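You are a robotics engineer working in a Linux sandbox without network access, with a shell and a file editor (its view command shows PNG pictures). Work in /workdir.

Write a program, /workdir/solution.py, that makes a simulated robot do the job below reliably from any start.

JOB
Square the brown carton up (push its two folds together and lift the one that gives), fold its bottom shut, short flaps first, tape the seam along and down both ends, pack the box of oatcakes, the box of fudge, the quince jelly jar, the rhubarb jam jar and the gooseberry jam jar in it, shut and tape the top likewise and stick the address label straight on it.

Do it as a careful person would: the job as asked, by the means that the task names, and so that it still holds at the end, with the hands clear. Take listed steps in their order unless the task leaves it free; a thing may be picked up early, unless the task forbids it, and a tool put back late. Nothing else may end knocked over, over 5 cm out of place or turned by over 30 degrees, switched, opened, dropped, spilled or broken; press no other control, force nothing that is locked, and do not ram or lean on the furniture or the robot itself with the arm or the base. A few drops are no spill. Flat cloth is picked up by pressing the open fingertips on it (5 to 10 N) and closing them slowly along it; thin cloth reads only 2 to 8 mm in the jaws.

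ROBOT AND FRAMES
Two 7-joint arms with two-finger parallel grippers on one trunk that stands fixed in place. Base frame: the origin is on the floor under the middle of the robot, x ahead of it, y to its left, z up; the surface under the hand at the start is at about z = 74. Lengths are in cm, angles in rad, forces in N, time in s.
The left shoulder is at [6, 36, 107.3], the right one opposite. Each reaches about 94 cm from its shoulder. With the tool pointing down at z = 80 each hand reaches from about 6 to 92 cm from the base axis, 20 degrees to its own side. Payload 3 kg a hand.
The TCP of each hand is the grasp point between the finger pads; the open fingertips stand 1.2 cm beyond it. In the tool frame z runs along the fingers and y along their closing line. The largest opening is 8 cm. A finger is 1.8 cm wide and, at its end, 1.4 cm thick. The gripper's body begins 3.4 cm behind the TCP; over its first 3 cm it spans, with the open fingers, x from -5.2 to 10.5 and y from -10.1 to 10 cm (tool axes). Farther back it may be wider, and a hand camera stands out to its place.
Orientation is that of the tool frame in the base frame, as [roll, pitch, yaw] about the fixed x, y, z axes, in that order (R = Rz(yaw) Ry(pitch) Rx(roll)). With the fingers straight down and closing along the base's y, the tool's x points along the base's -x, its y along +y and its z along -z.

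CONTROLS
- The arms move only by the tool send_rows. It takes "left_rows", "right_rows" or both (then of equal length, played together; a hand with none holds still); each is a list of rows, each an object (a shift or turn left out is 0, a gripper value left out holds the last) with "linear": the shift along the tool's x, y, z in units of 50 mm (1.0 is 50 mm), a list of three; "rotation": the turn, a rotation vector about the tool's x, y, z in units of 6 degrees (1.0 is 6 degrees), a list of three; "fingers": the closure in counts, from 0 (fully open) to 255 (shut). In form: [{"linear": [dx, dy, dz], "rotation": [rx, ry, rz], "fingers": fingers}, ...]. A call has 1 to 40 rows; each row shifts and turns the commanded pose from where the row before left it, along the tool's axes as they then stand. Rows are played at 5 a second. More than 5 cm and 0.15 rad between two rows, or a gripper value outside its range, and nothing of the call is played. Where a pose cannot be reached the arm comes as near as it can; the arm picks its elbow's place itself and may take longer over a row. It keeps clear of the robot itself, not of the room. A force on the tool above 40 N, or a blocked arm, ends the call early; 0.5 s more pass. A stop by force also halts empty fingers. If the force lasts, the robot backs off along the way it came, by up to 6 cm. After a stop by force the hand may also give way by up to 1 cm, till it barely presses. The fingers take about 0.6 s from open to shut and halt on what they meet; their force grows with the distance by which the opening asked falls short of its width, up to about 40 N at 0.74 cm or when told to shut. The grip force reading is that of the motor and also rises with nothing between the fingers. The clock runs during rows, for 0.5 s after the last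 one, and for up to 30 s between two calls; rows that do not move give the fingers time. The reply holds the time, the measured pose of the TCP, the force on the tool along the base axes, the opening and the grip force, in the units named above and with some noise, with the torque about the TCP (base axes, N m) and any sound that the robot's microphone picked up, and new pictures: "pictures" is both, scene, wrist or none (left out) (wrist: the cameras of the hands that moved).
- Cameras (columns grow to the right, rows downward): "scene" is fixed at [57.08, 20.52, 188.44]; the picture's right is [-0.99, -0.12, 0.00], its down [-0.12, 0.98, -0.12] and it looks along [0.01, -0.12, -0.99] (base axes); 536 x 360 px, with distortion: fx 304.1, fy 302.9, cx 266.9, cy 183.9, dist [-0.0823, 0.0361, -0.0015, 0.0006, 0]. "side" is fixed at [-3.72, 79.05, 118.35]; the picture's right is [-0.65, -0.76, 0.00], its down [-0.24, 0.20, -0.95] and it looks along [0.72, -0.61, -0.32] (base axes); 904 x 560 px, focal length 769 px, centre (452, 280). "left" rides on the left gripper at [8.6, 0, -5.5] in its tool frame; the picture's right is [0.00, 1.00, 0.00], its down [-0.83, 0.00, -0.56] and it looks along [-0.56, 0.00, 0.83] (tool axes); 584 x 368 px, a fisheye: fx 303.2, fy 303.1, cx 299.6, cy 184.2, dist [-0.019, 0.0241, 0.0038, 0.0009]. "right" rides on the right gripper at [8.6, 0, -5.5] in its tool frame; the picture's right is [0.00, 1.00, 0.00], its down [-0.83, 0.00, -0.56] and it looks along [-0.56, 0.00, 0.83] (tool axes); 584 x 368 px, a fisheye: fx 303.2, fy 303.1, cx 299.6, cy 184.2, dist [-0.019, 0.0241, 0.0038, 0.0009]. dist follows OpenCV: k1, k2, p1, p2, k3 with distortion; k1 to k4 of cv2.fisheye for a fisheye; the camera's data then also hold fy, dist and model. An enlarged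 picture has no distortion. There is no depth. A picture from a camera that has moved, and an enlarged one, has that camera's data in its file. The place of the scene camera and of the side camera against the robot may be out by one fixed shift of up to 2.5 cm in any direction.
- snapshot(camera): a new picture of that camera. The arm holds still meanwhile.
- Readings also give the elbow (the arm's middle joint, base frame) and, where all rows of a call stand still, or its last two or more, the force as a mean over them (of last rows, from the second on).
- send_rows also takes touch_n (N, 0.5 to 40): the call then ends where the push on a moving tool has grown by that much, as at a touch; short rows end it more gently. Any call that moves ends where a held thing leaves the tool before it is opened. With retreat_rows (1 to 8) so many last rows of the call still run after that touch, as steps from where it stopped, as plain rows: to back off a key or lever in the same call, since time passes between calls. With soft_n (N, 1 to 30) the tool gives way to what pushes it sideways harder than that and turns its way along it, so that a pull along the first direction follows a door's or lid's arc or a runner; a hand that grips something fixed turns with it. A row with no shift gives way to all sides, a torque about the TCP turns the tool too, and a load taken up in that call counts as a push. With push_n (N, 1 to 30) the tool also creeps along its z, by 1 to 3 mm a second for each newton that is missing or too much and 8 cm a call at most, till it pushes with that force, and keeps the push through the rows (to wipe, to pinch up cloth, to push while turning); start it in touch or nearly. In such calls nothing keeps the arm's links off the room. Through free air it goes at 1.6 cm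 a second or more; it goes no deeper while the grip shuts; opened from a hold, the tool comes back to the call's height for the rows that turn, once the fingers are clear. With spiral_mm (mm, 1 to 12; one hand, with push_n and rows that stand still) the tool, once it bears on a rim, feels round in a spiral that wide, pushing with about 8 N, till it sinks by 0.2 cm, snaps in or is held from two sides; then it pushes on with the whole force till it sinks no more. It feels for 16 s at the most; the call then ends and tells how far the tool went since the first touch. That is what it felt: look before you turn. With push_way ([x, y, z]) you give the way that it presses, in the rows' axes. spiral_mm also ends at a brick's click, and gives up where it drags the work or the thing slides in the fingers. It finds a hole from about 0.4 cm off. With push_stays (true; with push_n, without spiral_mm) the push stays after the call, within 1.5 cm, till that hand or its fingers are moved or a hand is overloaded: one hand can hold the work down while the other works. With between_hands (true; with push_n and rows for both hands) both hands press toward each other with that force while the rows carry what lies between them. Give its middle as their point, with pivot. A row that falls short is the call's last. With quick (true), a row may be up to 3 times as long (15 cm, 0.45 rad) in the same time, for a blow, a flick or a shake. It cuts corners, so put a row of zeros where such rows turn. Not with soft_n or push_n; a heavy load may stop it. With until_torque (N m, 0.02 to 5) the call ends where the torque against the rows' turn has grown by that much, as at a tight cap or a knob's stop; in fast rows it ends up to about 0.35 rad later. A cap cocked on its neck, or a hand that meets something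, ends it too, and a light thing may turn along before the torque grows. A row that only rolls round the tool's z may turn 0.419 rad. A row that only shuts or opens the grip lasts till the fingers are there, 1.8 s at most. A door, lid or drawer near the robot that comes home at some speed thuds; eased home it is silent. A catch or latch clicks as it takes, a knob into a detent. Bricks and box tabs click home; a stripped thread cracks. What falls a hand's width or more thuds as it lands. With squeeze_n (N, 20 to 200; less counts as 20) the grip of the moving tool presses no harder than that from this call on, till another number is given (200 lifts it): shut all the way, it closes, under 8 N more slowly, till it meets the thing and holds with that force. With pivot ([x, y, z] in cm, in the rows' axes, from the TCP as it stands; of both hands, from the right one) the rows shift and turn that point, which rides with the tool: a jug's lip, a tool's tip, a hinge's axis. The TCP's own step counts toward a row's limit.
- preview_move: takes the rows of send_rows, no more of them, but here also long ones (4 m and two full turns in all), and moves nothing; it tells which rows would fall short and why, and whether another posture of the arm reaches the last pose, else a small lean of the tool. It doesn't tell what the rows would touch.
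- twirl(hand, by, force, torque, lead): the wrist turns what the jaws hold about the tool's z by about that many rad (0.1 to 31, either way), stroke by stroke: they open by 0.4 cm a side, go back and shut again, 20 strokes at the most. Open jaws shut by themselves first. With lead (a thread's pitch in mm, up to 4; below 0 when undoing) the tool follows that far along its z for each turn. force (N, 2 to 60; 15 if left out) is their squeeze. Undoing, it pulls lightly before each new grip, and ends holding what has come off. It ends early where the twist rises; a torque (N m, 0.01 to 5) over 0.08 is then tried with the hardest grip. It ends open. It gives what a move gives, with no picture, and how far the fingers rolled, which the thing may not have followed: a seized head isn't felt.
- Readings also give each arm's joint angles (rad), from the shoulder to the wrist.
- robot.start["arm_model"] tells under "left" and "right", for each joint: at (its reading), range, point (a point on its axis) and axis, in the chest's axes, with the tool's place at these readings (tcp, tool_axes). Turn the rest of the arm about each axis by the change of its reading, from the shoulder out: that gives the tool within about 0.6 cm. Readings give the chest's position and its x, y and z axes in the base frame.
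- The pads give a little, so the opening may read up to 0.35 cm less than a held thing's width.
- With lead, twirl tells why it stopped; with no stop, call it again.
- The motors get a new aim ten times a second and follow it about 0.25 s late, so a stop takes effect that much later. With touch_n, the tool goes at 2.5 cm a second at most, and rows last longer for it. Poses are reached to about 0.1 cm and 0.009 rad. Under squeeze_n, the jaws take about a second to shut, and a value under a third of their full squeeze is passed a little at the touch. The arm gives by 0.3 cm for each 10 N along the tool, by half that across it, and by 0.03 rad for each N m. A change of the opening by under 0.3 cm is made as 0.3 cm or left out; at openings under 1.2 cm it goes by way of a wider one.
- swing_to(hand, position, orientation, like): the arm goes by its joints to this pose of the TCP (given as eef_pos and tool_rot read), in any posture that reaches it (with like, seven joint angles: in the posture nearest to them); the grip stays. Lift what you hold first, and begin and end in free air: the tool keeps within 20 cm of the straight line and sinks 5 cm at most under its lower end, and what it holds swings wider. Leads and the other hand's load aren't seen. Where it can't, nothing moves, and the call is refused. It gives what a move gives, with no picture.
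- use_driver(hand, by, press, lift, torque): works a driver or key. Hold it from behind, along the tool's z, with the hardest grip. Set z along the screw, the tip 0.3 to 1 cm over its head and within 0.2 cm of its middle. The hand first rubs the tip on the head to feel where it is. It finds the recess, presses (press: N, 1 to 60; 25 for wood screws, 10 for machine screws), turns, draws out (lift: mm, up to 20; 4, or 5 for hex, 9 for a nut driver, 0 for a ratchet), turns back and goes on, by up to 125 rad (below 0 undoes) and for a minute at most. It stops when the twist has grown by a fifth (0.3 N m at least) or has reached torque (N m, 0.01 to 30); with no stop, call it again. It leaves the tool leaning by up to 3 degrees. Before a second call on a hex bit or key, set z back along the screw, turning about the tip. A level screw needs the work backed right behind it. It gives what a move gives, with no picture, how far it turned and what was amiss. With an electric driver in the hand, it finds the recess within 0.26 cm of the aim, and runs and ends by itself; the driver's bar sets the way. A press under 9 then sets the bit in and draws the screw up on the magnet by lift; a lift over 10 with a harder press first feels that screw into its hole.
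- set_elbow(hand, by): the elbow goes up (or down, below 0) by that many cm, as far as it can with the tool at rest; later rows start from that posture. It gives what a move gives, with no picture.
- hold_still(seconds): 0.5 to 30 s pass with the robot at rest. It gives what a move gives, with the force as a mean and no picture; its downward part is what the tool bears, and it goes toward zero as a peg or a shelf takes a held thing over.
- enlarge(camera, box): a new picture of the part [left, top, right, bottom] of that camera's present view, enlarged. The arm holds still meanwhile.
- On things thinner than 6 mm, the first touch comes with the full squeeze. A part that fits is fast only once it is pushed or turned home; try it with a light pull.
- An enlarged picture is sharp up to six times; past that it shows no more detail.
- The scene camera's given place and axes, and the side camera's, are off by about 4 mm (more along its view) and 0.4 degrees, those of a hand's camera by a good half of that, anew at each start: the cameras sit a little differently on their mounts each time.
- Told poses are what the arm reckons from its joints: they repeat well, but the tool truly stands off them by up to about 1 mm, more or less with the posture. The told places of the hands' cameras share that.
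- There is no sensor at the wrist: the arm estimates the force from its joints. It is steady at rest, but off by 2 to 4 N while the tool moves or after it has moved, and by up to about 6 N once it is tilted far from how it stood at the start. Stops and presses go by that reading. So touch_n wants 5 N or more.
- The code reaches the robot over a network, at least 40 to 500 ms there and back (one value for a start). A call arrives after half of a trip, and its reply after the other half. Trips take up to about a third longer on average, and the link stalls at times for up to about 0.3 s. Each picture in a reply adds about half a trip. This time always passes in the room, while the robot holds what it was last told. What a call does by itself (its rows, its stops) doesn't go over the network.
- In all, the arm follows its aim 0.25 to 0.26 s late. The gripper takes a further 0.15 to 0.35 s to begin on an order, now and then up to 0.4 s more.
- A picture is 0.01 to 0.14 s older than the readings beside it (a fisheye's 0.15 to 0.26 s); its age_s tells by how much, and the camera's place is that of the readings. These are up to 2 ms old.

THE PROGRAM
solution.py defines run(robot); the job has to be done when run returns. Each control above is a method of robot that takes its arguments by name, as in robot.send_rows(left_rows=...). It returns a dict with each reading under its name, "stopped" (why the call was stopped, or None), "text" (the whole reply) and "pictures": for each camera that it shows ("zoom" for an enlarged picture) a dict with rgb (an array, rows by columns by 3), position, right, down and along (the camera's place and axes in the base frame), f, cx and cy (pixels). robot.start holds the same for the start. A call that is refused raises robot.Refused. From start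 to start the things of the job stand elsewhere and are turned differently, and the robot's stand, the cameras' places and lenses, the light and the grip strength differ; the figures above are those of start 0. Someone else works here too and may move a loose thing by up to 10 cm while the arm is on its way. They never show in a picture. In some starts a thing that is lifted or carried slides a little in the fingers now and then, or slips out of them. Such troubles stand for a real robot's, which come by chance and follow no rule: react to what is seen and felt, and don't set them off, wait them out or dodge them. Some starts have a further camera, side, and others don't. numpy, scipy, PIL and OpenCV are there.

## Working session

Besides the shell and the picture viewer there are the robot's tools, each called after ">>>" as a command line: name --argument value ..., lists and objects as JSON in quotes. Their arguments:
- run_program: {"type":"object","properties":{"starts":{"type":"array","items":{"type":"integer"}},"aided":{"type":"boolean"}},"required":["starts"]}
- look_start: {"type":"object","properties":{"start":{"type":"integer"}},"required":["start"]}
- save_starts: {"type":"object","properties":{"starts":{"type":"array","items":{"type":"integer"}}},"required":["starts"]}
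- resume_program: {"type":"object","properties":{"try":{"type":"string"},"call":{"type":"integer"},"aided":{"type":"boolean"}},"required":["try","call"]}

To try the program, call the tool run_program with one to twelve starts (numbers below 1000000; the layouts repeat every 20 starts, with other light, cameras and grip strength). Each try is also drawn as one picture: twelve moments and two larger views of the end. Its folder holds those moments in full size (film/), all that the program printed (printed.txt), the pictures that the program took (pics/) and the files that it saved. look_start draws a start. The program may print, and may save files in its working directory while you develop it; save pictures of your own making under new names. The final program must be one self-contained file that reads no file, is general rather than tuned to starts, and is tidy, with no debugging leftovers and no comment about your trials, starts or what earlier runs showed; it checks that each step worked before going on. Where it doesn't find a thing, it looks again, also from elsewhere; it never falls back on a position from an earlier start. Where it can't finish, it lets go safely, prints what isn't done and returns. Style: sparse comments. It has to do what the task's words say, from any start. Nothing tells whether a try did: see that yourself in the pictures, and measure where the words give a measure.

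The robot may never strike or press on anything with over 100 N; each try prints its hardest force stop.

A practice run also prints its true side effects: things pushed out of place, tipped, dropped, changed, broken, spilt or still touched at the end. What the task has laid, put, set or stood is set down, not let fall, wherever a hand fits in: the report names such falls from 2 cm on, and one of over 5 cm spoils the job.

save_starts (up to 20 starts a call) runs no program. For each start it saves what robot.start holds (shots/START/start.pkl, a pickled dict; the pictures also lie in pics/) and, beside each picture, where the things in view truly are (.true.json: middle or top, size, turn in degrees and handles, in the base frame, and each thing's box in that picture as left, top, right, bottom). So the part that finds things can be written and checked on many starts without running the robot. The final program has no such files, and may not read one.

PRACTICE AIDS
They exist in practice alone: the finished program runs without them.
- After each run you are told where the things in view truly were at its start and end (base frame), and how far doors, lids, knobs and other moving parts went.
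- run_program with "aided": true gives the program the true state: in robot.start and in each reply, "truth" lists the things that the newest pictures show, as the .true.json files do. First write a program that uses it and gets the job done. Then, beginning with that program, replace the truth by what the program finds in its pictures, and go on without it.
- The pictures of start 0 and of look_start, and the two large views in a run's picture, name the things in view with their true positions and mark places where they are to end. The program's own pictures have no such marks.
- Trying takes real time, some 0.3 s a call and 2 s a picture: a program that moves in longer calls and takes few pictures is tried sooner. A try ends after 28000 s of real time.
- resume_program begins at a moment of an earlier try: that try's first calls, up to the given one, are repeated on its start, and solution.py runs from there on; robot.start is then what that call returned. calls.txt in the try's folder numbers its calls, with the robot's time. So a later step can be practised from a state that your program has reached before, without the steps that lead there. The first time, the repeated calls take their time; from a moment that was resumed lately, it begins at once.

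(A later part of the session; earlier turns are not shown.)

```bash
cd /workdir && sed -n 1,420p src/job.py
```

```text
# Points of the hand, in the tool frame.
TIP = vec(0, 0, 1.2)
BLOCK = vec(-5.25, 0, -4.6)
FINGER = 0.9
HAND = join(block((-1.2, -5.5, -3.4), (1.2, 5.5, 1.2)), block((-5.3, -10.2, -12), (3.3, 10.2, -3.4)),
            block((3, -2.5, -10), (11.5, 2.5, -5)), drum(6, -28, -12))

# Height of the long flaps' hinges when the carton stands bottom up, and upright.
BOTTOM_UP, UPRIGHT = 90.7, 83.8

# The tape gun's grip and roller, about the middle of its roll on the table.
GUN_GRIP = vec(-7.7, -2.6, 4.25)
GUN_ROLLER = vec(10.45, -6.1, 2.9)
GUN_NOSE = drum(1.3, 0, 5.4, *GUN_ROLLER[:2])[0]


def rectangle(x0, x1, y0, y1):
    """Points along its sides."""
    return np.array([(x, y, 0) for x in np.linspace(x0, x1, int((x1 - x0) / 2) + 2)
                     for y in np.linspace(y0, y1, int((y1 - y0) / 2) + 2) if x in (x0, x1) or y in (y0, y1)])


class Job:
    def __init__(self, robot):
        self.arms = Arms(robot)
        self.cast, self.mount = {}, {h: np.zeros(3) for h in SIDE}
        self.edge = self.to_any = self.to_tall = self.to_roll = None
        self.centre, self.heading, self.corner, self.spot = np.zeros(3), 0.0, 2.0, None
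        self.items = the_items()
        self.gun = self.gun_home = self.gripped = self.hold = self.label = None
        self.put_back, self.laid = {}, False

    # The carton's frame: x along the seam away from the robot, y to the left, z as in the base.

    @property
    def along(self):
        return way(self.heading)

    @property
    def left(self):
        return way(self.heading + 90)

    def at(self, x, y, z):
        return self.centre + self.along * x + self.left * y + Z * z

    def out(self, hand):
        return self.left * SIDE[hand]

    def ready(self, *hands, side=13.0, height=114.0, tilt=12.0):
        """Rise, and take up a fresh posture from which the camera sees the carton."""
        arms = self.arms
        low = [h for h in hands if arms.aim[h][0][2] < 105]
        if low:
            arms.move({h: [arms.shifted(h, Z * (106 - arms.aim[h][0][2]))] for h in low})
        for hand in hands:
            arms.swing(hand, (self.at(0, side * SIDE[hand], height), leaning(self.out(hand), tilt)))

    def aside(self, hand, side=24):
        self.arms.go(hand, (self.at(0, side * SIDE[hand], 112), leaning(self.out(hand), 20), None))

    def both(self, pose, values, **options):
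        return self.arms.move({h: [pose(h, *np.atleast_1d(v)) for v in values] for h in SIDE}, **options)

    def release(self, hand, opening):
        self.put_back.pop(hand, None)
        self.arms.grip(hand, opening)

    def lower_and_release(self, hand):
        arms = self.arms
        arms.go(hand, arms.shifted(hand, X * max(self.edge + 8 - arms.aim[hand][0][0], 0)), step=2)
        arms.go(hand, arms.shifted(hand, Z * (TABLE + 2 - arms.aim[hand][0][2])), step=1.0, touch_n=7)
        self.release(hand, arms.width(hand) + 2.5)

    def let_go(self):
        """Set down what the hands hold and take them up out of the way."""
        arms = self.arms
        for hand in ("right", "left"):
            with suppress(Trouble):
                if hand in self.put_back and arms.width(hand) > 0.12:
                    self.put_back[hand]()
            with suppress(Trouble):
                if hand in self.put_back and arms.width(hand) > 0.12:
                    self.lower_and_release(hand)
            self.put_back.pop(hand, None)
            with suppress(Trouble):
                position, axes = arms.aim[hand]
                if position[2] < 104:
                    back = position - axes[:, 2] * 5
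                    arms.go(hand, (back, axes, None), (vec(*back[:2], max(back[2], 106)), axes, None), step=2.5)

    def persist(self, step, tries=3):
        """Each step starts by looking, so it can be tried again from whatever state it left."""
        for _ in range(tries - 1):
            try:
                return step()
            except Trouble:
                self.let_go()
        return step()

    # Looking.

    def look(self, *hands, fingers=False):
        views = []
        for hand in hands:
            picture = dict(self.arms.robot.snapshot(camera=hand)["pictures"][hand])
            picture["position"] = vec(*picture["position"]) + self.arms.pose(hand)[1] @ self.mount[hand]
            if hand not in self.cast:
                self.cast[hand] = table_cast(picture)
            views.append(View(picture, self.cast[hand], fingers))
            position, axes = self.arms.pose("left" if hand == "right" else "right")
            views[-1].hide(HAND @ axes.T + position)
        return views

    def survey(self):
        arms = self.arms

        def lookout(hand, x, y):
            return vec(x, y * SIDE[hand], 118), leaning(-X, -15), OPEN
        arms.move({h: [arms.shifted(h, Z * 8 - X * 2, OPEN)] for h in SIDE})
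        for hand in ("right", "left"):
            arms.swing(hand, lookout(hand, 42, 24))
        self.edge = table_edge(self.look(*SIDE))
        for x, y in ((19, 24), (14, 34), (25, 18)):
            arms.move({h: [lookout(h, self.edge + x, y)] for h in SIDE})
            views = self.look(*SIDE)
            on_table = (MAP[..., 0] > self.edge) & (MAP[..., 0] < self.edge + 55)
            flat = find_flat(views, on_table)
            if flat is None:
                continue
            left = MAP[..., 1] > flat.values[1]
            gun, label = find_gun(views[1:], on_table & ~left), find_label(views[1:], on_table & ~left)
            items = [item.find(views[:1], on_table & left) for item in self.items]
            if gun and label and all(items):
                break
        else:
            raise Trouble("not all things were found")
        self.place_carton(flat.values)
        self.gun, self.label = gun.values, label.values
        for item, found in zip(self.items, items):
            item.pose = found.values[:3]
        taken, tall = occupied(views, self.edge, flat.shape(*flat.values))
        tall |= footprint(join(posed(block((-5.7, -6, 0), (8.5, 6, 0)), *self.label), *[posed(i.shape(2.4), *i.pose) for i in self.items]))
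        self.to_any, self.to_tall = distances(taken | tall), distances(tall)
        self.to_roll = distances(tall | footprint(posed(drum(5.4, 0, 0), *self.gun)))

    def calibrate(self):
        """Two looks from opposite sides show how far each hand's camera sits off its told place."""
        jar = min((i for i in self.items if not i.length), key=lambda i: i.pose[0])
        things = {"left": (jar.pose, 60, jar.find), "right": (self.gun, 175, find_gun)}
        seen = {h: [] for h in SIDE}
        for turn in (0, 180):
            for hand, (pose, heading, find) in things.items():
                self.arms.swing(hand, (vec(*pose[:2], 104), leaning(way(heading + turn))))
                seen[hand].append(find(self.look(hand), within(pose, 4)))
        for hand, (first, second) in seen.items():
            if first and second and np.linalg.norm((second.values - first.values)[:2]) < 1.8:
                self.mount[hand] = leaning(way(things[hand][1])).T @ vec(*(second.values - first.values)[:2] / 2, 0)

    def place_carton(self, values):
        self.centre, self.heading = vec(*values[:2], 0), values[2]

    def fit_carton(self, views, shape, forms, spreads, wide):
        shifts = np.arange(-12, 13, 3) if wide else [0]
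        turns = range(-75, 91, 15) if wide else [0]
        guesses = [(self.centre[0] + dx, self.centre[1] + dy, self.heading + turn, *form)
                   for dx in shifts for dy in shifts for turn in turns for form in forms]
        return Fit(views, View.card, lambda x, y, heading, *form: posed(shape(*form), x, y, heading),
                   guesses, (1, 1, 4, *spreads), (0, 10, 5, 2) if wide else (10, 5, 2),
                   vec(0, 0, 0, *[2 / s ** 1.3 for s in spreads]))

    def see(self, *states, hands=tuple(SIDE)):
        """Find the carton. A state is a shape, likely values of it and their spreads; the best one and its values are returned."""
        views = self.look(*hands)
        for wide in (False, True):
            fits = [self.fit_carton(views, *state, wide) for state in states]
            best = max(fits, key=lambda fit: fit.merit)
            if best.bare < 0.02 and best.around < 0.45:
                self.place_carton(best.values)
                return fits.index(best), best.values[3:]
        raise Trouble("the carton is not as it should be")

    def lying(self):
        return lying_shape, [[self.corner]], [4]

    def standing(self, level, *forms):
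        """A form gives the angles of the upper flaps: short and long, or far, left, near and right."""
        def shape(corner, *flaps):
            return carton_shape(corner, flaps, STRAIGHT if level == BOTTOM_UP else CLOSED) + Z * (level - 4.8)
        return shape, [(self.corner, *np.resize(form, 4)) for form in forms], [4, 12, 8, 12, 8]

    def see_flaps(self, level, *forms, hands=tuple(SIDE)):
        self.corner, *flaps = self.see(self.standing(level, *forms), hands=hands)[1]
        return flaps

    # Squaring up.

    def room_to_square(self):
        """The nearest pose of the flat carton that leaves room for both hands beside its folds."""
        carton = rectangle(-11.8, 11.8, -17, 17)
        parts = [(self.to_any, np.r_[carton, rectangle(-4, 4, -19.5, 19.5)]),
                 (self.to_tall, np.r_[rectangle(-12, 12, 17, 25), rectangle(-2.5, 2.5, 17, 32)]),
                 (self.to_roll, np.r_[rectangle(-10.4, 10.4, -22, -17), rectangle(-2.5, 2.5, -30, -17)])]
        shifts = np.array([(x, y, 0) for x in range(-20, 9) for y in range(-15, 16)], float)
        spots = self.centre + shifts
        plans = []
        for heading in [*range(-30, 6, 5), min(max(self.heading, -30), 5)]:
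            turn = heading - self.heading
            room = [lookup(layer, spots[:, None] + posed(points, 0, 0, heading)).min(1) for layer, points in parts]
            room += [lookup(self.to_any, self.centre + shifts[:, None] * t + posed(carton, 0, 0, self.heading + turn * t)).min(1) + 1.5
                     for t in (0.3, 0.65)]
            room.append(spots[:, 0] + posed(rectangle(-4.8, 4.8, -3, 17), 0, 0, heading)[:, 0].min() - self.edge - 1)
            room.append(np.linalg.norm(spots - way(heading + 90) * 21.5 - (6, -36, 0), axis=1) - 26)
            reach = np.maximum(np.abs(spots[:, 0] - 7 * sin(heading) - 50) - 12, 0)
            merit = np.minimum(np.min(room, 0), 2.4) - 0.2 * reach - 0.02 * np.linalg.norm(shifts, axis=1) - 0.01 * abs(heading + 5)
            plans.append((merit.max(), *spots[merit.argmax(), :2], heading))
        return vec(*max(plans)[1:])

    def slide_flat(self, target):
        start = vec(*self.centre[:2], self.heading)

        def press(hand, share, height):
            pose = start + (target - start) * share
            out = way(pose[2] + 90 * SIDE[hand])
            return placed(vec(*pose[:2], TABLE + 1.1 - 0.13 * SIDE[hand] + height) + out * 7, leaning(out), TIP, OPEN)
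        self.both(press, [(0, 12), (0, 1)])
        self.both(press, [(0, -0.25)], step=0.5)
        self.both(press, [(t, -0.25) for t in np.linspace(0, 1, 7)], step=0.8, turn=0.05)
        self.both(press, [(1, 1), (1, 12)])
        self.place_carton(target)

    def push_folds(self):
        """The left fold is held while the right one is pushed towards it and lifted, and then bent over to stay."""
        arms = self.arms
        base = self.centre + self.left * 7 * cos(self.corner)

        def finger(hand, y, z, tilt):
            return placed(base + self.left * y + Z * (TABLE + z), leaning(self.out(hand), tilt), TIP - X * FINGER, 4.9)

        def push(hand, angle, clear=0, rise=0):
            if hand == "left":
                return finger(hand, 10 + clear - np.interp(angle, [8, 30, 70], [0.7, 0.5, 0.2]),
                              np.interp(angle, [15, 60], [0.3, 0.9]) + rise, np.interp(angle, [15, 60], [7, 28]))
            radius = 14 - np.interp(angle, [8, 30, 71, 85, 90, 120], [0.7, 0.5, 0.5, 0.9, 0.8, 0.1])
            return finger(hand, -10 - radius * cos(angle) - clear, np.interp(angle, [90, 120], [0.38, 0.58]) + radius * sin(angle) + rise, 7)
        start = max(self.corner, 2)
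        self.both(push, [(start, -3, 13), (start, 2, 4), (start, 2, 1.5)])
        self.both(push, [(start, 2, 0), (start, 0, 0)], step=0.4)
        self.both(push, np.linspace(start, 85, 13)[1:], step=0.6)
        arms.go("left", push("left", 85, 1.2, 0.2), finger("left", 12, 12, 25), finger("left", 25, 22, 15), step=2)
        arms.go("right", *[push("right", a) for a in (94, 102, 110, 120, 130, 135)], step=0.7)
        arms.go("right", *[push("right", a, 0, 0.2) for a in (125, 110, 100)], push("right", 100, 0, 8), step=1.0)
        self.corner = 83
        self.centre = base - self.left * 7 * cos(self.corner)

    def square_up(self):
        for _ in range(6):
            flat = self.corner < 20
            self.ready(*SIDE, **(dict(side=11, height=108, tilt=-5) if flat else {}))
            self.corner, = self.see((lying_shape, [[self.corner], [2], [45], [83]], [4]))[1]
            if self.corner > 72:
                return
            target = self.room_to_square()
            if self.corner < 12 and np.abs((target - (*self.centre[:2], self.heading)) * (1, 1, 0.3)).max() > 1.2:
                self.slide_flat(target)
            else:
                self.push_folds()
        raise Trouble("the carton does not open")

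    def work_spot(self):
        spots = np.array([(x, y, 0) for x in np.arange(self.edge + 11.5, self.edge + 25, 0.5) for y in range(-10, 20)])
        parts = [(self.to_any, rectangle(-11, 15, -9, 9)), (self.to_roll, rectangle(-10, 9, -18.5, 18.5))]
        room = [lookup(layer, spots[:, None] + points).min(1) for layer, points in parts]
        room += [np.hypot(spots[:, 0] - 33.3, spots[:, 1] + 14) - 23.5, spots[:, 0] - 44]
        return spots[np.argmax(-np.exp(-np.array(room) / 1.5).sum(0) - 0.002 * np.abs(spots[:, 0] - 55))]

    def pinch_flap(self):
        if not 0.15 < self.arms.grip("right", SHUT) < 0.6:
            self.arms.grip("right", 4.2)
            raise Trouble("the flap was missed")
        self.put_back["right"] = lambda: self.lower_and_release("right")

    def tip_up(self):
        """Lift the lying carton by a bottom flap and stand it on its top flaps."""
        arms = self.arms
        grip = vec(-9.3, -7 * cos(self.corner), 7 * sin(self.corner) + 0.17)

        def hold(middle, heading, pitch, back=0, opening=None):
            turn = rot(Z, heading) @ rot(Y, pitch)
            return middle + turn @ (grip - X * back), turn @ frame(X, -Y), opening
        middle, heading, spot = self.at(0, 0, TABLE + 0.35 + 7 * sin(self.corner)), self.heading, self.spot
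        self.aside("left", 30)
        arms.swing("right", hold(middle + Z * 18, heading, 35, 5))
        arms.go("right", hold(middle + Z * 8, heading, 0, 5.5, 4.2), hold(middle, heading, 0, 5.5, 4.2))
        arms.go("right", hold(middle, heading, 0, 0, 4.2), step=1.5)
        self.pinch_flap()
        high = middle + Z * 8
        arms.go("right", hold(high, heading, 0), step=2)
        arms.go("right", *[hold(high + (spot + Z * 89.5 - high) * t, heading, 90 * t) for t in np.linspace(0, 1, 13)[1:]],
                *[hold(spot + Z * 89.5, h, 90) for h in np.linspace(heading, -90, 9)[1:]], hold(spot + Z * 87, -90, 90), step=2)
        arms.go("right", hold(spot + Z * 85.85, -90, 90), step=0.5)
        self.release("right", 4.2)
        arms.go("right", arms.shifted("right", Z * 8))
        self.centre, self.heading = spot, 0.0

    def carry_to_spot(self, level):
        """Move the standing carton by its right long flap. True if that was needed."""
        arms = self.arms
        if np.linalg.norm(self.centre - self.spot) < 2.5 and abs(self.heading) < 7:
            return False
        grip = vec(-7 * cos(self.corner), -7 * sin(self.corner) - 0.17, level + 4.8)

        def hold(share, height, opening=None):
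            heading = self.heading * (1 - share)
            middle = self.centre + (self.spot - self.centre) * share
            return middle + rot(Z, heading) @ grip + Z * height, leaning(-way(heading)), opening
        self.aside("left", 30)
        arms.swing("right", hold(0, 14))
        arms.go("right", hold(0, 5, 4.2))
        arms.go("right", hold(0, 0, 4.2), step=1.5)
        self.pinch_flap()
        arms.go("right", *[hold(share, 2) for share in np.linspace(0, 1, 9)], step=1.5)
        arms.go("right", hold(1, 0), step=0.5)
        self.release("right", 4.2)
        arms.go("right", hold(1, 8))
        self.centre, self.heading = self.spot, 0.0
        return True

    def stand_bottom_up(self):
        self.spot = self.work_spot()
        for _ in range(4):
            self.ready(*SIDE)
            stands, (self.corner, *_) = self.see(self.lying(), self.standing(BOTTOM_UP, (0, 0)))
            if not stands:
                self.tip_up()
            elif not self.carry_to_spot(BOTTOM_UP):
                return
        raise Trouble("the carton does not stay on end")

    # Flaps. An angle is 0 when the flap stands in line with its wall and 90 when it is shut.

    @staticmethod
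    def flap_axes(out, angle):
        """Directions from the hinge to the free edge, and out of the flap's outer face."""
        return Z * cos(angle) - out * sin(angle), out * cos(angle) + Z * sin(angle)

    def edge_press(self, hinge, out, angle, tilt, depth, axes=None, opening=4.2):
        """The rubber ends of the fingers bear on the free edge, which keeps the light carton from sliding."""
        up, face = self.flap_axes(out, angle)
        axes = leaning(out, tilt) if axes is None else axes
        half = FINGER if opening else 1.4
        lateral = out * cos(tilt) - Z * sin(tilt)
        if angle + tilt <= 90:
            return placed(hinge + up * (7 - depth) + face * 0.35 - lateral * 0.17, axes, TIP, opening)
        return placed(hinge + up * (7.17 - depth - half) + face * 0.35 - lateral * half, axes, TIP, opening)

    def face_push(self, hinge, out, angle, tilt):
        up, face = self.flap_axes(out, angle)
        return placed(hinge + up * 5.6 + face * (0.35 + FINGER * abs(cos(angle + tilt))), leaning(out, tilt), TIP, 4.2)

    def crease_short_flap(self, level, end, start):
        """Bend it well past shut, so that it springs back only halfway."""
        arms = self.arms
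        axes = leaning(self.left)

        def press(angle, depth):
            return self.edge_press(self.at(10 * end, 2, level - 0.35), self.along * end, angle, 0, depth, axes, SHUT)
        angles = [start] + [a for a in (4, 8, 14, 20, 28, 36, 45, 55, 65, 78, 90, 98, 106) if a > start]
        arms.go("left", press(start, -4), press(start, -1))
        arms.go("left", *[press(a, np.interp(a, [20, 60], [0.35, 0.1])) for a in angles], step=0.6)
        arms.go("left", *[press(a, 0) for a in (95, 80, 65, 50, 35)], (self.at(5 * end, 2, level + 12), axes, None), step=1.5)

    def fold_long_flaps(self, level, start):
        """The left hand keeps the short flaps down until the right flap lies on them; the right hand keeps that one down."""
        arms = self.arms
        axes = leaning(self.left)

        def fold(hand, angles):
            hinge, out = self.at(-4 * SIDE[hand], 7 * SIDE[hand], level), self.out(hand)
            if abs(start[hand]) > 20:
                return [self.face_push(hinge, out, a, np.interp(a, [-60, 20], [35, 45])) for a in angles]
            return [self.edge_press(hinge, out, a, np.interp(a, [0, 37], [23, 45]), 0.45) for a in angles]

        def begin(hand, last):
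            out = self.out(hand)
            if abs(start[hand]) > 20:
                first = fold(hand, [min(max(start[hand] - 15, -85), last)])[0]
                arms.go(hand, (first[0] + out * 4 + Z * 10, *first[1:]), (first[0] + out * 3.5, *first[1:]))
                arms.go(hand, *fold(hand, np.linspace(min(max(start[hand] - 15, -85), last), last, 14)), step=1.0)
            else:
                angles = np.linspace(start[hand] * (abs(start[hand]) > 7), last, 9)
                first = fold(hand, angles)[0]
                arms.go(hand, (first[0] + Z * 5, *first[1:]), (first[0] + Z * 1.4, *first[1:]))
                arms.go(hand, *fold(hand, angles), step=0.6)

        def pin(x, y, height, heading, tilt=45):
            return self.pin(self.at(x, y, level + 0.35 + height), heading, tilt, 4.2)

        if max(start.values()) < 25:
            arms.go("left", (self.at(0, 3.7, level + 12), axes, OPEN), (self.at(0, 3.7, level + 7), axes, OPEN))
            arms.go("left", (self.at(0, 3.7, level + 1.1), axes, OPEN), step=1.5)
            begin("right", 41)
            arms.go("left", (self.at(0, 3.9, level + 5), axes, OPEN), (self.at(0, 4.2, level + 9.5), axes, OPEN),
                    (self.at(0, 10, level + 13), axes, 4.2), step=2)
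        else:
            begin("right", 41)
        arms.go("right", *fold("right", [48, 55, 65, 75, 85]), pin(4, -1.7, -0.5, -90), step=0.8)
        begin("left", 52)
        arms.go("left", *fold("left", [65, 75, 82]), pin(-4, 2.3, 0.6, 90), pin(-4, 2.3, 0.6, 90, 20), step=0.8)
        self.hold_seam(level)
        arms.go("right", pin(4, -3, 2, -90), pin(4, -12, 12, -90), step=2)

    def hold_seam(self, level):
        """The left hand on the seam's near end, one finger on each long flap."""
        def pin(height):
            return self.pin(self.at(-4.8, 0.5, level + 0.35 + height), 130, 15, 4.2)
        self.arms.go("left", pin(0.6), pin(-0.3), step=0.4, turn=0.09)
        self.arms.go("left", pin(-0.7), step=0.2)

    def pin(self, point, heading, tilt, opening):
        """The lower edges of the slanted fingertips at `point`."""
```

```bash
cd /workdir && sed -n 420,830p src/job.py
```

```text
        """The lower edges of the slanted fingertips at `point`."""
        return placed(point, leaning(way(self.heading + heading), tilt), TIP + X * FINGER, opening)

    def shut(self, level):
        """Ends with the left hand holding the flaps down."""
        open_ = -72 if level == UPRIGHT else 0
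        forms = [(0, open_), (55, open_), (55, open_, 55, 45), (55, 45), (90, 90)]
        for _ in range(3):
            self.ready(*SIDE)
            far, left, near, right = self.see_flaps(level, *forms)
            self.aside("right")
            if max(left, right) > 25 or min(far, near) > 35:
                break
            for end, angle in ((-1, near), (1, far)):
                if angle <= 35:
                    self.crease_short_flap(level, end, angle * (abs(angle) > 8))
        else:
            raise Trouble("the short flaps do not stay bent")
        if min(left, right) > 82:
            self.arms.go("left", *[self.pin(self.at(-4.8, 0.5, level + z), 130, 15, 4.2) for z in (12, 2)])
            self.hold_seam(level)
        else:
            self.fold_long_flaps(level, {"left": left, "right": right})
        self.check_shut(level)

    def check_shut(self, level):
        self.ready("right", side=20, height=110)
        if min(self.see_flaps(level, (90, 90), (55, 45), (55, 45, 55, 90), hands=["right"])[1::2]) < 75:
            raise Trouble("the flaps sprang open")

    # Tape.

    @staticmethod
    def gun_grip(pose, height=0.0, opening=None):
        return posed(GUN_GRIP, *pose, TABLE + height), leaning(-way(pose[2])), opening

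    def gun_axes(self, lean):
        """Nose down, the handle leaning towards the robot."""
        return rot(self.left, -lean) @ np.column_stack([-Z, self.along, -self.left])

    def holding(self, roller, axes, hold=None):
        """The hand's pose for a pose of the gun; the hold is the hand's pose on the gun."""
        point, hand = hold or self.hold
        return placed(roller, axes @ hand, hand.T @ (GUN_ROLLER - point))

    def gun_arc(self, pose, first, last):
        """The hand's way from the lying gun to the hanging one. A weak grip lets it sag, so its nose starts on the table."""
        flat = rot(Z, pose[2])
        turn, twist = rotvec(self.gun_axes(10) @ flat.T), rotvec(last[1] @ first[1].T)
        poses = []
        for share in np.linspace(0, 1, 17):
            axes, part = turned(turn * share) @ flat, min(share * 3, 1)
            height = np.interp(share, [0.5, 1], [0.2, 4]) - ((GUN_NOSE - GUN_ROLLER) @ axes[2]).min()
            roller = posed(GUN_ROLLER * (1, 1, 0) + vec(-6.5, 6, 0) * share, *pose, TABLE + height)
            poses.append(self.holding(roller, axes, (first[0] + (last[0] - first[0]) * part, turned(twist * part) @ first[1])))
        return poses

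    def see_hold(self):
        """Compare the handle in the fingers with how it sat when it was gripped. False if it has slid too far to work with."""
        end, pivot = handle_in_grip(self.look("right", fingers=True)[0], *self.arms.pose("right"))
        hand = leaning(-X, pivot - self.gripped[1])
        slide = leaning(-X) @ self.gripped[0] - hand @ end
        self.hold = GUN_GRIP + slide * (np.linalg.norm(slide) > 0.7), hand
        return -16 < pivot - self.gripped[1] < 5 and np.linalg.norm(slide) < 1.3

    def take_gun(self):
        arms = self.arms
        for _ in range(4):
            arms.swing("right", self.gun_grip(self.gun + (3, 0, 0), 28))
            found = find_gun(self.look("right"), within(self.gun, 20))
            if not found:
                continue
            self.gun = found.values
            if self.gun_home is None:
                self.gun_home = self.gun
            arms.go("right", self.gun_grip(self.gun, 5, 4.8))
            if not arms.go("right", self.gun_grip(self.gun, 0, 4.8), step=1.0, touch_n=10) and 1.8 < arms.grip("right", SHUT) < 2.6:
                self.gripped = handle_in_grip(self.look("right", fingers=True)[0], *arms.pose("right"))
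                self.hold = GUN_GRIP, leaning(-X, -6)
                self.put_back["right"] = self.return_gun
                arms.go("right", *self.gun_arc(self.gun, (GUN_GRIP, leaning(-X)), self.hold))
                return
            arms.grip("right", 4.8)
            arms.go("right", arms.shifted("right", Z * 26, OPEN))
        raise Trouble("the tape gun could not be taken")

    def return_gun(self):
        arms = self.arms
        self.see_hold()
        arc = self.gun_arc(self.gun_home, (self.hold[0], leaning(-X)), self.hold)[::-1]
        above = vec(*arc[0][0][:2], max(arms.aim["right"][0][2], arc[0][0][2]))
        arms.go("right", (above, *arc[0][1:]), *arc[:-1])
        arms.go("right", (arc[-1][0] - Z * 0.6, *arc[-1][1:]), step=0.4, touch_n=6)
        self.release("right", 4.8)
        arms.go("right", arms.shifted("right", Z * 26, OPEN))
        self.gun = self.gun_home

    def tape(self, level):
        """Up the far end, along the seam and down the near end, where the blade cuts."""
        arms = self.arms
        gripped = arms.width("right")

        def gun(x, z, lean, y=0):
            return self.holding(self.at(x, y, level + 0.35 + z), self.gun_axes(lean))

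        def near_end(z, give):
            # Pressing here prises the fingers apart, which lowers the roller.
            return gun(give - 11.5, z + 8.5 * max(arms.width("right") - gripped, 0), 72)

        def steady(height):
            return self.pin(self.at(5.5, 0.5, level + 0.35 + height), 90, 10, OPEN)

        def press(pose, give, most):
            """The tape rips off the roll where the roller presses enough; until it does, press further."""
            heard, first = arms.heard["rip"], give
            while give <= most:
                arms.go("right", pose(give), step=0.6)
                if arms.heard["rip"] > heard:
                    return give + 0.15 * (give > first)
                give += 0.25
            return max(first, most - 0.5)

        def withdraw():
            roller = arms.aim["right"][0] + arms.aim["right"][1] @ self.hold[1].T @ (GUN_ROLLER - self.hold[0])
            x = (roller - self.centre) @ self.along
            for shift in (self.along * 1.5 * np.sign(x) * (abs(x) > 10), Z * (level + 4 - roller[2])):
                with suppress(Trouble):
                    arms.go("right", arms.shifted("right", shift), step=2)
            arms.go("right", gun(max(x, -4), 4, 20, -8), gun(8, 4, 10, -16))
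            self.put_back["right"] = self.return_gun
            self.return_gun()

        arms.go("right", gun(10, 3, 10, -16))
        arms.swing("right", gun(11, 3, 10, -12))
        if not self.see_hold():
            raise Trouble("the tape gun slid in the fingers")
        self.put_back["right"] = withdraw
        arms.go("right", gun(12.8, 3, 10, -2), gun(12.8, 1, 10), gun(12.8, -4.4, 10))
        wall = 11.4 - press(lambda give: gun(11.5 - give, -4.4, 10), -0.6, 2.2)
        arms.go("right", gun(wall - 0.2, -1, 10), gun(wall - 0.2, 0, 10), gun(wall - 0.4, 0.7, 10), step=0.5)
        depth = 0
        for x, lean in ((7.2, 10), (4.9, 10), (2.6, 10), (0.3, 12), (-2, 15), (-4.3, 20), (-6.6, 27), (-9.2, 35)):
            depth = press(lambda give: gun(x, 0.8 - give - 0.006 * (lean - 10), lean), depth, 0.5)
            if x == 2.6:
                arms.go("left", arms.shifted("left", Z * 4), self.pin(self.at(-5, 12, level + 8), 90, 15, OPEN),
                        self.pin(self.at(0, 20, level + 10), 90, 45, OPEN))
        arms.go("right", gun(-10.5, 0.6 - depth, 45), gun(-12.4, 0.6, 58), gun(-12.6, -1.1, 72), step=0.7)
        arms.go("left", steady(7), steady(1))
        arms.go("left", steady(-0.7), step=0.4)
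        depth = press(lambda give: near_end(-1.1, give), -0.25, 1.3)
        arms.go("right", near_end(-2.7, depth + 0.05), step=0.6)
        depth = press(lambda give: near_end(-4.2, give), depth + 0.1, depth + 0.7)
        cuts = arms.heard["snap"]
        for lean in (56, 46, 41, 36, 32, 28):
            arms.go("right", gun(depth - 11.5 + 0.02 * (56 - lean), -4.2, lean), step=0.6)
            if arms.heard["snap"] > cuts:
                break
        arms.go("right", gun(-13.5, -4.2, lean), gun(-13.5, 4, 30), step=2)
        arms.go("left", steady(5), (steady(14)[0] + self.left * 22, *steady(0)[1:]))
        withdraw()

    def bare_seam(self, level):
        """How many of the spots along the seam and down both ends show no tape."""
        self.ready(*SIDE)
        if min(self.see_flaps(level, (90, 90), (55, 45))[1::2]) < 80:
            raise Trouble("the tape does not hold the flaps")

        def past_end(hand, height):
            x, y, heading, tilt = (-13, 3, 160, 10) if hand == "left" else (9, -3, -20, 0)
            return self.at(x, y, level + height), leaning(way(self.heading + heading), tilt), OPEN
        views = self.look(*SIDE)
        self.both(past_end, [16, 6])
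        left, right = self.look(*SIDE, fingers=True)
        self.both(past_end, [18])
        spots = [([left], -10.35, z) for z in (-1.3, -2.8, -4.2)] + [([right], 10.35, z) for z in (-1.3, -2.8, -4.2)]
        spots += [(views + [left, right], x, 0) for x in np.linspace(-9.1, 9.1, 12)]
        seen = [max(view.stripe(self.at(x, 0, level + 0.35 + z), self.left) for view in among) for among, x, z in spots]
        print("tape", np.round(seen, 2))
        return sum(contrast < 0.15 for contrast in seen)

    def seal(self, level):
        self.shut(level)
        self.take_gun()
        self.tape(level)
        if self.bare_seam(level):
            raise Trouble("the tape does not cover the seam and both ends")

    # Turning over.

    def lay_down(self):
        """Squeeze the carton between the hands' bodies and turn its opening towards the robot."""
        def squeeze(hand, pitch, gap, height):
            point = self.at(0, 0, height) + rot(self.left, pitch + 45) @ (Z * 1.5 - self.along * 3)
            axes = rot(self.left, pitch) @ leaning(self.out(hand), 25)
            return placed(point + self.out(hand) * (7.35 + gap), axes, BLOCK, SHUT)
        self.both(squeeze, [(-20, 5, 104), (-45, 3, 96), (-45, 2, 85.9)])
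        self.both(squeeze, [(-45, -0.9, 85.9)], step=0.5)
        self.both(squeeze, [(-45, -0.9, 91.5)], step=1.5)
        self.both(squeeze, [(p, -0.9, 91.5) for p in np.linspace(-45, 45, 13)[1:]])
        self.both(squeeze, [(45, -0.9, 85.5)], step=1.5)
        self.both(squeeze, [(45, -0.9, 84.25), (45, 0.5, 84.25)], step=0.5)
        self.both(squeeze, [(45, 3, 84.25), (45, 4, 96), (10, 6, 108)])

    def stand_upright(self):
        arms, centre = self.arms, self.spot

        def hold(middle, pitch, back=0, opening=None):
            turn = rot(self.left, pitch)
            return middle + turn @ (-self.along * (10.2 + back) - self.left * 7.17), turn @ frame(self.along, Z), opening
        middle = self.at(0, 0, 84.35)
        self.aside("left", 30)
        arms.swing("right", hold(middle + Z * 20, 20, 5))
        arms.go("right", hold(middle + Z * 10, 0, 5, 4.2), hold(middle, 0, 5, 4.2))
        arms.go("right", hold(middle, 0, 0, 4.2), step=1.5)
        self.pinch_flap()
        arms.go("right", hold(middle + Z * 5, 0), step=1.5)
        arms.go("right", *[hold(middle + Z * 5, p) for p in np.linspace(0, 90, 13)[1:]], hold(centre + Z * 81, 90), step=2)
        arms.go("right", hold(centre + Z * 78.9, 90), step=0.5)
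        self.release("right", 4.2)
        arms.go("right", arms.shifted("right", Z * 8))
        self.centre, self.corner = centre, 180 - self.corner

    def turn_over(self):
        on_end = lambda: carton_shape(90, CLOSED, STRAIGHT) @ rot(Y, 90).T + Z * 84.35, [[]], []
        for _ in range(5):
            self.ready(*SIDE)
            # Bottom up and upright it has the same outline; which of the two it is follows from what was done.
            stands, values = self.see(on_end, self.standing(UPRIGHT, (0, 0)) if self.laid else self.standing(BOTTOM_UP, (90, 90)))
            if not stands:
                self.laid = True
                self.stand_upright()
            elif not self.laid:
                self.lay_down()
            else:
                self.corner = values[0]
                if not self.carry_to_spot(UPRIGHT):
                    return
        raise Trouble("the carton does not stay upright")

    # Packing.

    def splay(self):
        """Bend both long flaps out at once, so that their forces cancel."""
        def push(hand, angle, clear=0, rise=0):
            up, face = self.flap_axes(self.out(hand), angle)
            point = self.at(0, 7 * SIDE[hand], UPRIGHT + rise) + up * 5.2 - face * (clear + FINGER * abs(cos(angle + 15)))
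            return placed(point, leaning(self.out(hand), 15), TIP, SHUT)
        self.both(push, [(0, 1.2, 6), (0, 1.2, 0)])
        self.both(push, range(0, -136, -15), step=1.0)
        self.both(push, [(-110, 0, 0), (-85, 0, 0), (-60, 0, 0), (-50, 0, 6)], step=2)

    def pick(self, item, final, pitch, offset):
        """Take an item by its top, turned as little as may be from its final heading."""
        arms = self.arms

        def inside():
            return (np.abs((vec(*item.pose[:2], 0) - self.centre) @ rot(Z, self.heading)) < (10, 7, 1)).all()

        def hand(height, opening=None):
            middle = final if inside() else min(max(final, 80), 170) if item.length else min(max(final, 40), 200)
            towards = middle + wrap(item.pose[2] - middle, 180) if item.length else middle
            tip = max(74.4 + item.height + height, (79.5 + 0.035 * abs(pitch)) * inside())
            return placed(vec(*item.pose[:2], tip) + way(towards) * offset, leaning(way(towards), pitch), TIP, opening)
        for shift, reach in (((0, 0), 15), ((0, -14), 30), ((-6, 8), 30), ((8, 0), 30)):
            above = hand(22)
            arms.swing("left", (above[0] + (*shift, 0), above[1]))
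            arms.grip("left", OPEN, squeeze_n=200)
            found = item.find(self.look("left", fingers=True), within(item.pose, reach))
            if not found:
                continue
            item.pose = found.values[:3]
            arms.go("left", hand(18), hand(5))
            found = item.find(self.look("left", fingers=True), within(item.pose, 3))
            if found:
                item.pose = found.values[:3]
                arms.go("left", hand(1.5, 6.2), step=2)
                low = hand(-min(item.height - 4.35, 1.45))
                if not arms.go("left", low, step=1.0, touch_n=8) and 3.6 < arms.grip("left", SHUT, squeeze_n=20) < 4.9:
                    self.put_back["left"] = lambda: self.set_down(low)
                    return
                arms.grip("left", 6.2)
            arms.go("left", hand(20))
        raise Trouble(f"the {item.name} could not be taken")

    def set_down(self, pose):
        arms = self.arms
        arms.go("left", arms.shifted("left", Z * (99 - arms.aim["left"][0][2])), *[(pose[0] + Z * z, *pose[1:]) for z in (19, 1)], step=3)
        arms.go("left", (pose[0] - Z * 0.5, *pose[1:]), step=0.5, touch_n=6)
        self.release("left", 6.2)

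    def put_in(self, item, x, y, heading, pitch=0.0, offset=0.0):
        """The camera ends up towards `heading` of the carton's frame."""
        arms = self.arms

        def hand(y, z, opening=None):
            towards = way(self.heading + heading)
            inward = np.interp(z, [85, 87], [0, max(abs(x) + (item.length or 0) / 2 - 8.6, 0)])
            return placed(self.at(x, y, z) + towards * (offset + inward), leaning(towards, pitch), TIP, opening)
        self.pick(item, self.heading + heading, pitch, offset)
        arms.go("left", arms.shifted("left", Z * 19), step=3)
        self.see_flaps(UPRIGHT, (0, -72), hands=["right"])
        arms.go("left", hand(y, 97.5), step=3)
        item.pose = vec(*self.at(x, y, 0)[:2], self.heading)
        arms.go("left", hand(y, 87), step=2.5)
        floor = 79.5 + 0.035 * abs(pitch)
        if arms.go("left", hand(y, 85), hand(y, floor), step=1.0, touch_n=12) and arms.aim["left"][0][2] > floor + 2:
            raise Trouble(f"something is in the way of the {item.name}")
        self.release("left", 4.6)
        arms.go("left", hand(y, 82), step=1.5)
        if item.length:
            arms.go("left", hand(2.8, 82))
            arms.grip("left", 1.3, squeeze_n=200)
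            arms.go("left", hand(2.9, 79.5), step=1.0)
            arms.go("left", *[hand(min(2.9, 4.25 - w / 2), 79.5, w) for w in np.linspace(1.7, 5.7, 11)], step=0.5)
            arms.go("left", hand(1.6, 79.5, 4), hand(1.6, 82), step=1.5)
        arms.go("left", hand(y, 101, OPEN), squeeze_n=200)
        if not item.find(self.look("left", fingers=True), within(self.at(x, y, 0), 5)):
            print("PUT? not seen", item.name)

    def pack(self):
        for _ in range(3):
            self.ready(*SIDE)
            if max(self.see_flaps(UPRIGHT, (0, 0), (0, -72))[1::2]) < -50:
                break
            self.splay()
        else:
            raise Trouble("the long flaps do not stay open")
        self.aside("right", 27)
        slots = [(-4.7, -2.0, 0, 0, 1.3), (5.2, -2.0, 180, 0, 1.8), (5.6, 1.8, 180, 17), (0, 1.8, 180, -15), (-5.6, 1.8, 0, 17)]
        for item, slot in zip(self.items, slots):
            if not item.packed:
                self.persist(lambda: self.put_in(item, *slot))
                item.packed = True

    # The label. It bends at two lines, a third of its length apart.

    @staticmethod
    def pinch(point, along, pitch, opening=None):
        """Fingers slanting down along `along`, one above the other, their tips at `point`."""
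        left = np.cross(Z, along)
        return placed(point, rot(left, pitch - 90) @ leaning(-left), TIP, opening)

    def take_label(self):
        arms = self.arms
        arms.swing("right", (vec(*self.label[:2], 104), leaning(way(self.label[2] - 90))))
        found = find_label(self.look("right"), within(self.label, 15))
        if not found:
            raise Trouble("the label was not found")
        self.label = found.values
        place, along = vec(*self.label[:2], LABEL_HEIGHT), way(self.label[2])

        def hand(x, z, opening=None, pitch=57):
            return self.pinch(place + along * x + Z * z, along, pitch, opening)
        arms.swing("right", hand(0, 22, pitch=85))
        arms.go("right", hand(-6, 5, 3.6), hand(-6, -0.3, 3.6))
        arms.go("right", hand(-3.4, -0.3, 3.6), step=0.7)
        arms.go("right", *[hand(-3.4 + 0.2 * t, -0.3 + 2.5 * t, 3.6 * (1 - t)) for t in np.linspace(0, 1, 9)[1:]])
        arms.grip("right", SHUT)
        arms.go("right", hand(-3, 6), hand(0, 14, pitch=70), step=1.2)
        arms.go("right", hand(2, 22, pitch=85))

    def stick_label(self):
        arms = self.arms
        top = UPRIGHT + 0.35

        def hand(angle, pitch, back=0, opening=None):
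            bend = self.at(5.7 - 7.65 * cos(angle), -3, top + 7.65 * sin(angle))
            return self.pinch(bend + (Z * sin(pitch) - self.along * cos(pitch)) * (2.3 + back), self.along, pitch, opening)
        high = hand(68, 57)
        arms.swing("right", (high[0] + Z * 12, hand(68, 70)[1]))
        arms.go("right", (high[0] + Z * 2, *high[1:]))
        arms.go("right", *[hand(a, np.interp(a, [5, 68], [48, 57])) for a in np.linspace(68, 5, 10)], step=0.6)
        arms.go("right", hand(-4, 48), step=0.3, touch_n=7)
        arms.go("right", *[arms.shifted("right", 0, 1.2)] * 3)
        arms.go("right", arms.shifted("right", -self.along * 2.5 + Z * 0.3), step=0.4)
        arms.go("right", arms.shifted("right", Z * 8 - self.along * 3))
        axes = leaning(-self.left)
        arms.swing("right", (self.at(0, -3, 106), axes))
        arms.go("right", placed(self.at(0, -3, top + 3), axes, TIP, SHUT))
        for opening in (SHUT, 3.6, 7.6):
            for y in (-3, -5.4, -0.6):
                arms.go("right", *[placed(self.at(0, y, top + z), axes, TIP, opening) for z in (3, 3, 1, 0.3, -0.35, -0.35, 1, 3)], step=1.5)
        arms.go("right", arms.shifted("right", Z * 15))

    def label_carton(self):
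        self.take_label()
        self.look("right", fingers=True)
        self.stick_label()
        self.ready(*SIDE)
        self.see_flaps(UPRIGHT, (90, 90))

    def steps(self):
        return [("finding the things", self.survey), ("checking the cameras", self.calibrate),
                ("squaring the carton up", self.square_up), ("standing it bottom up", self.stand_bottom_up),
                ("shutting and taping the bottom", lambda: self.seal(BOTTOM_UP)), ("turning it over", self.turn_over),
                ("packing", self.pack), ("shutting and taping the top", lambda: self.seal(UPRIGHT)),
                ("sticking the label on", self.label_carton)]


def run(robot):
    job = Job(robot)
    steps = job.steps()
    for done, (_, step) in enumerate(steps):
        try:
            job.persist(step, 4)
        except Trouble as trouble:
            job.let_go()
            print(f"Stopped because {trouble}. Not done: {', '.join(name for name, _ in steps[done:])}.")
            return
```

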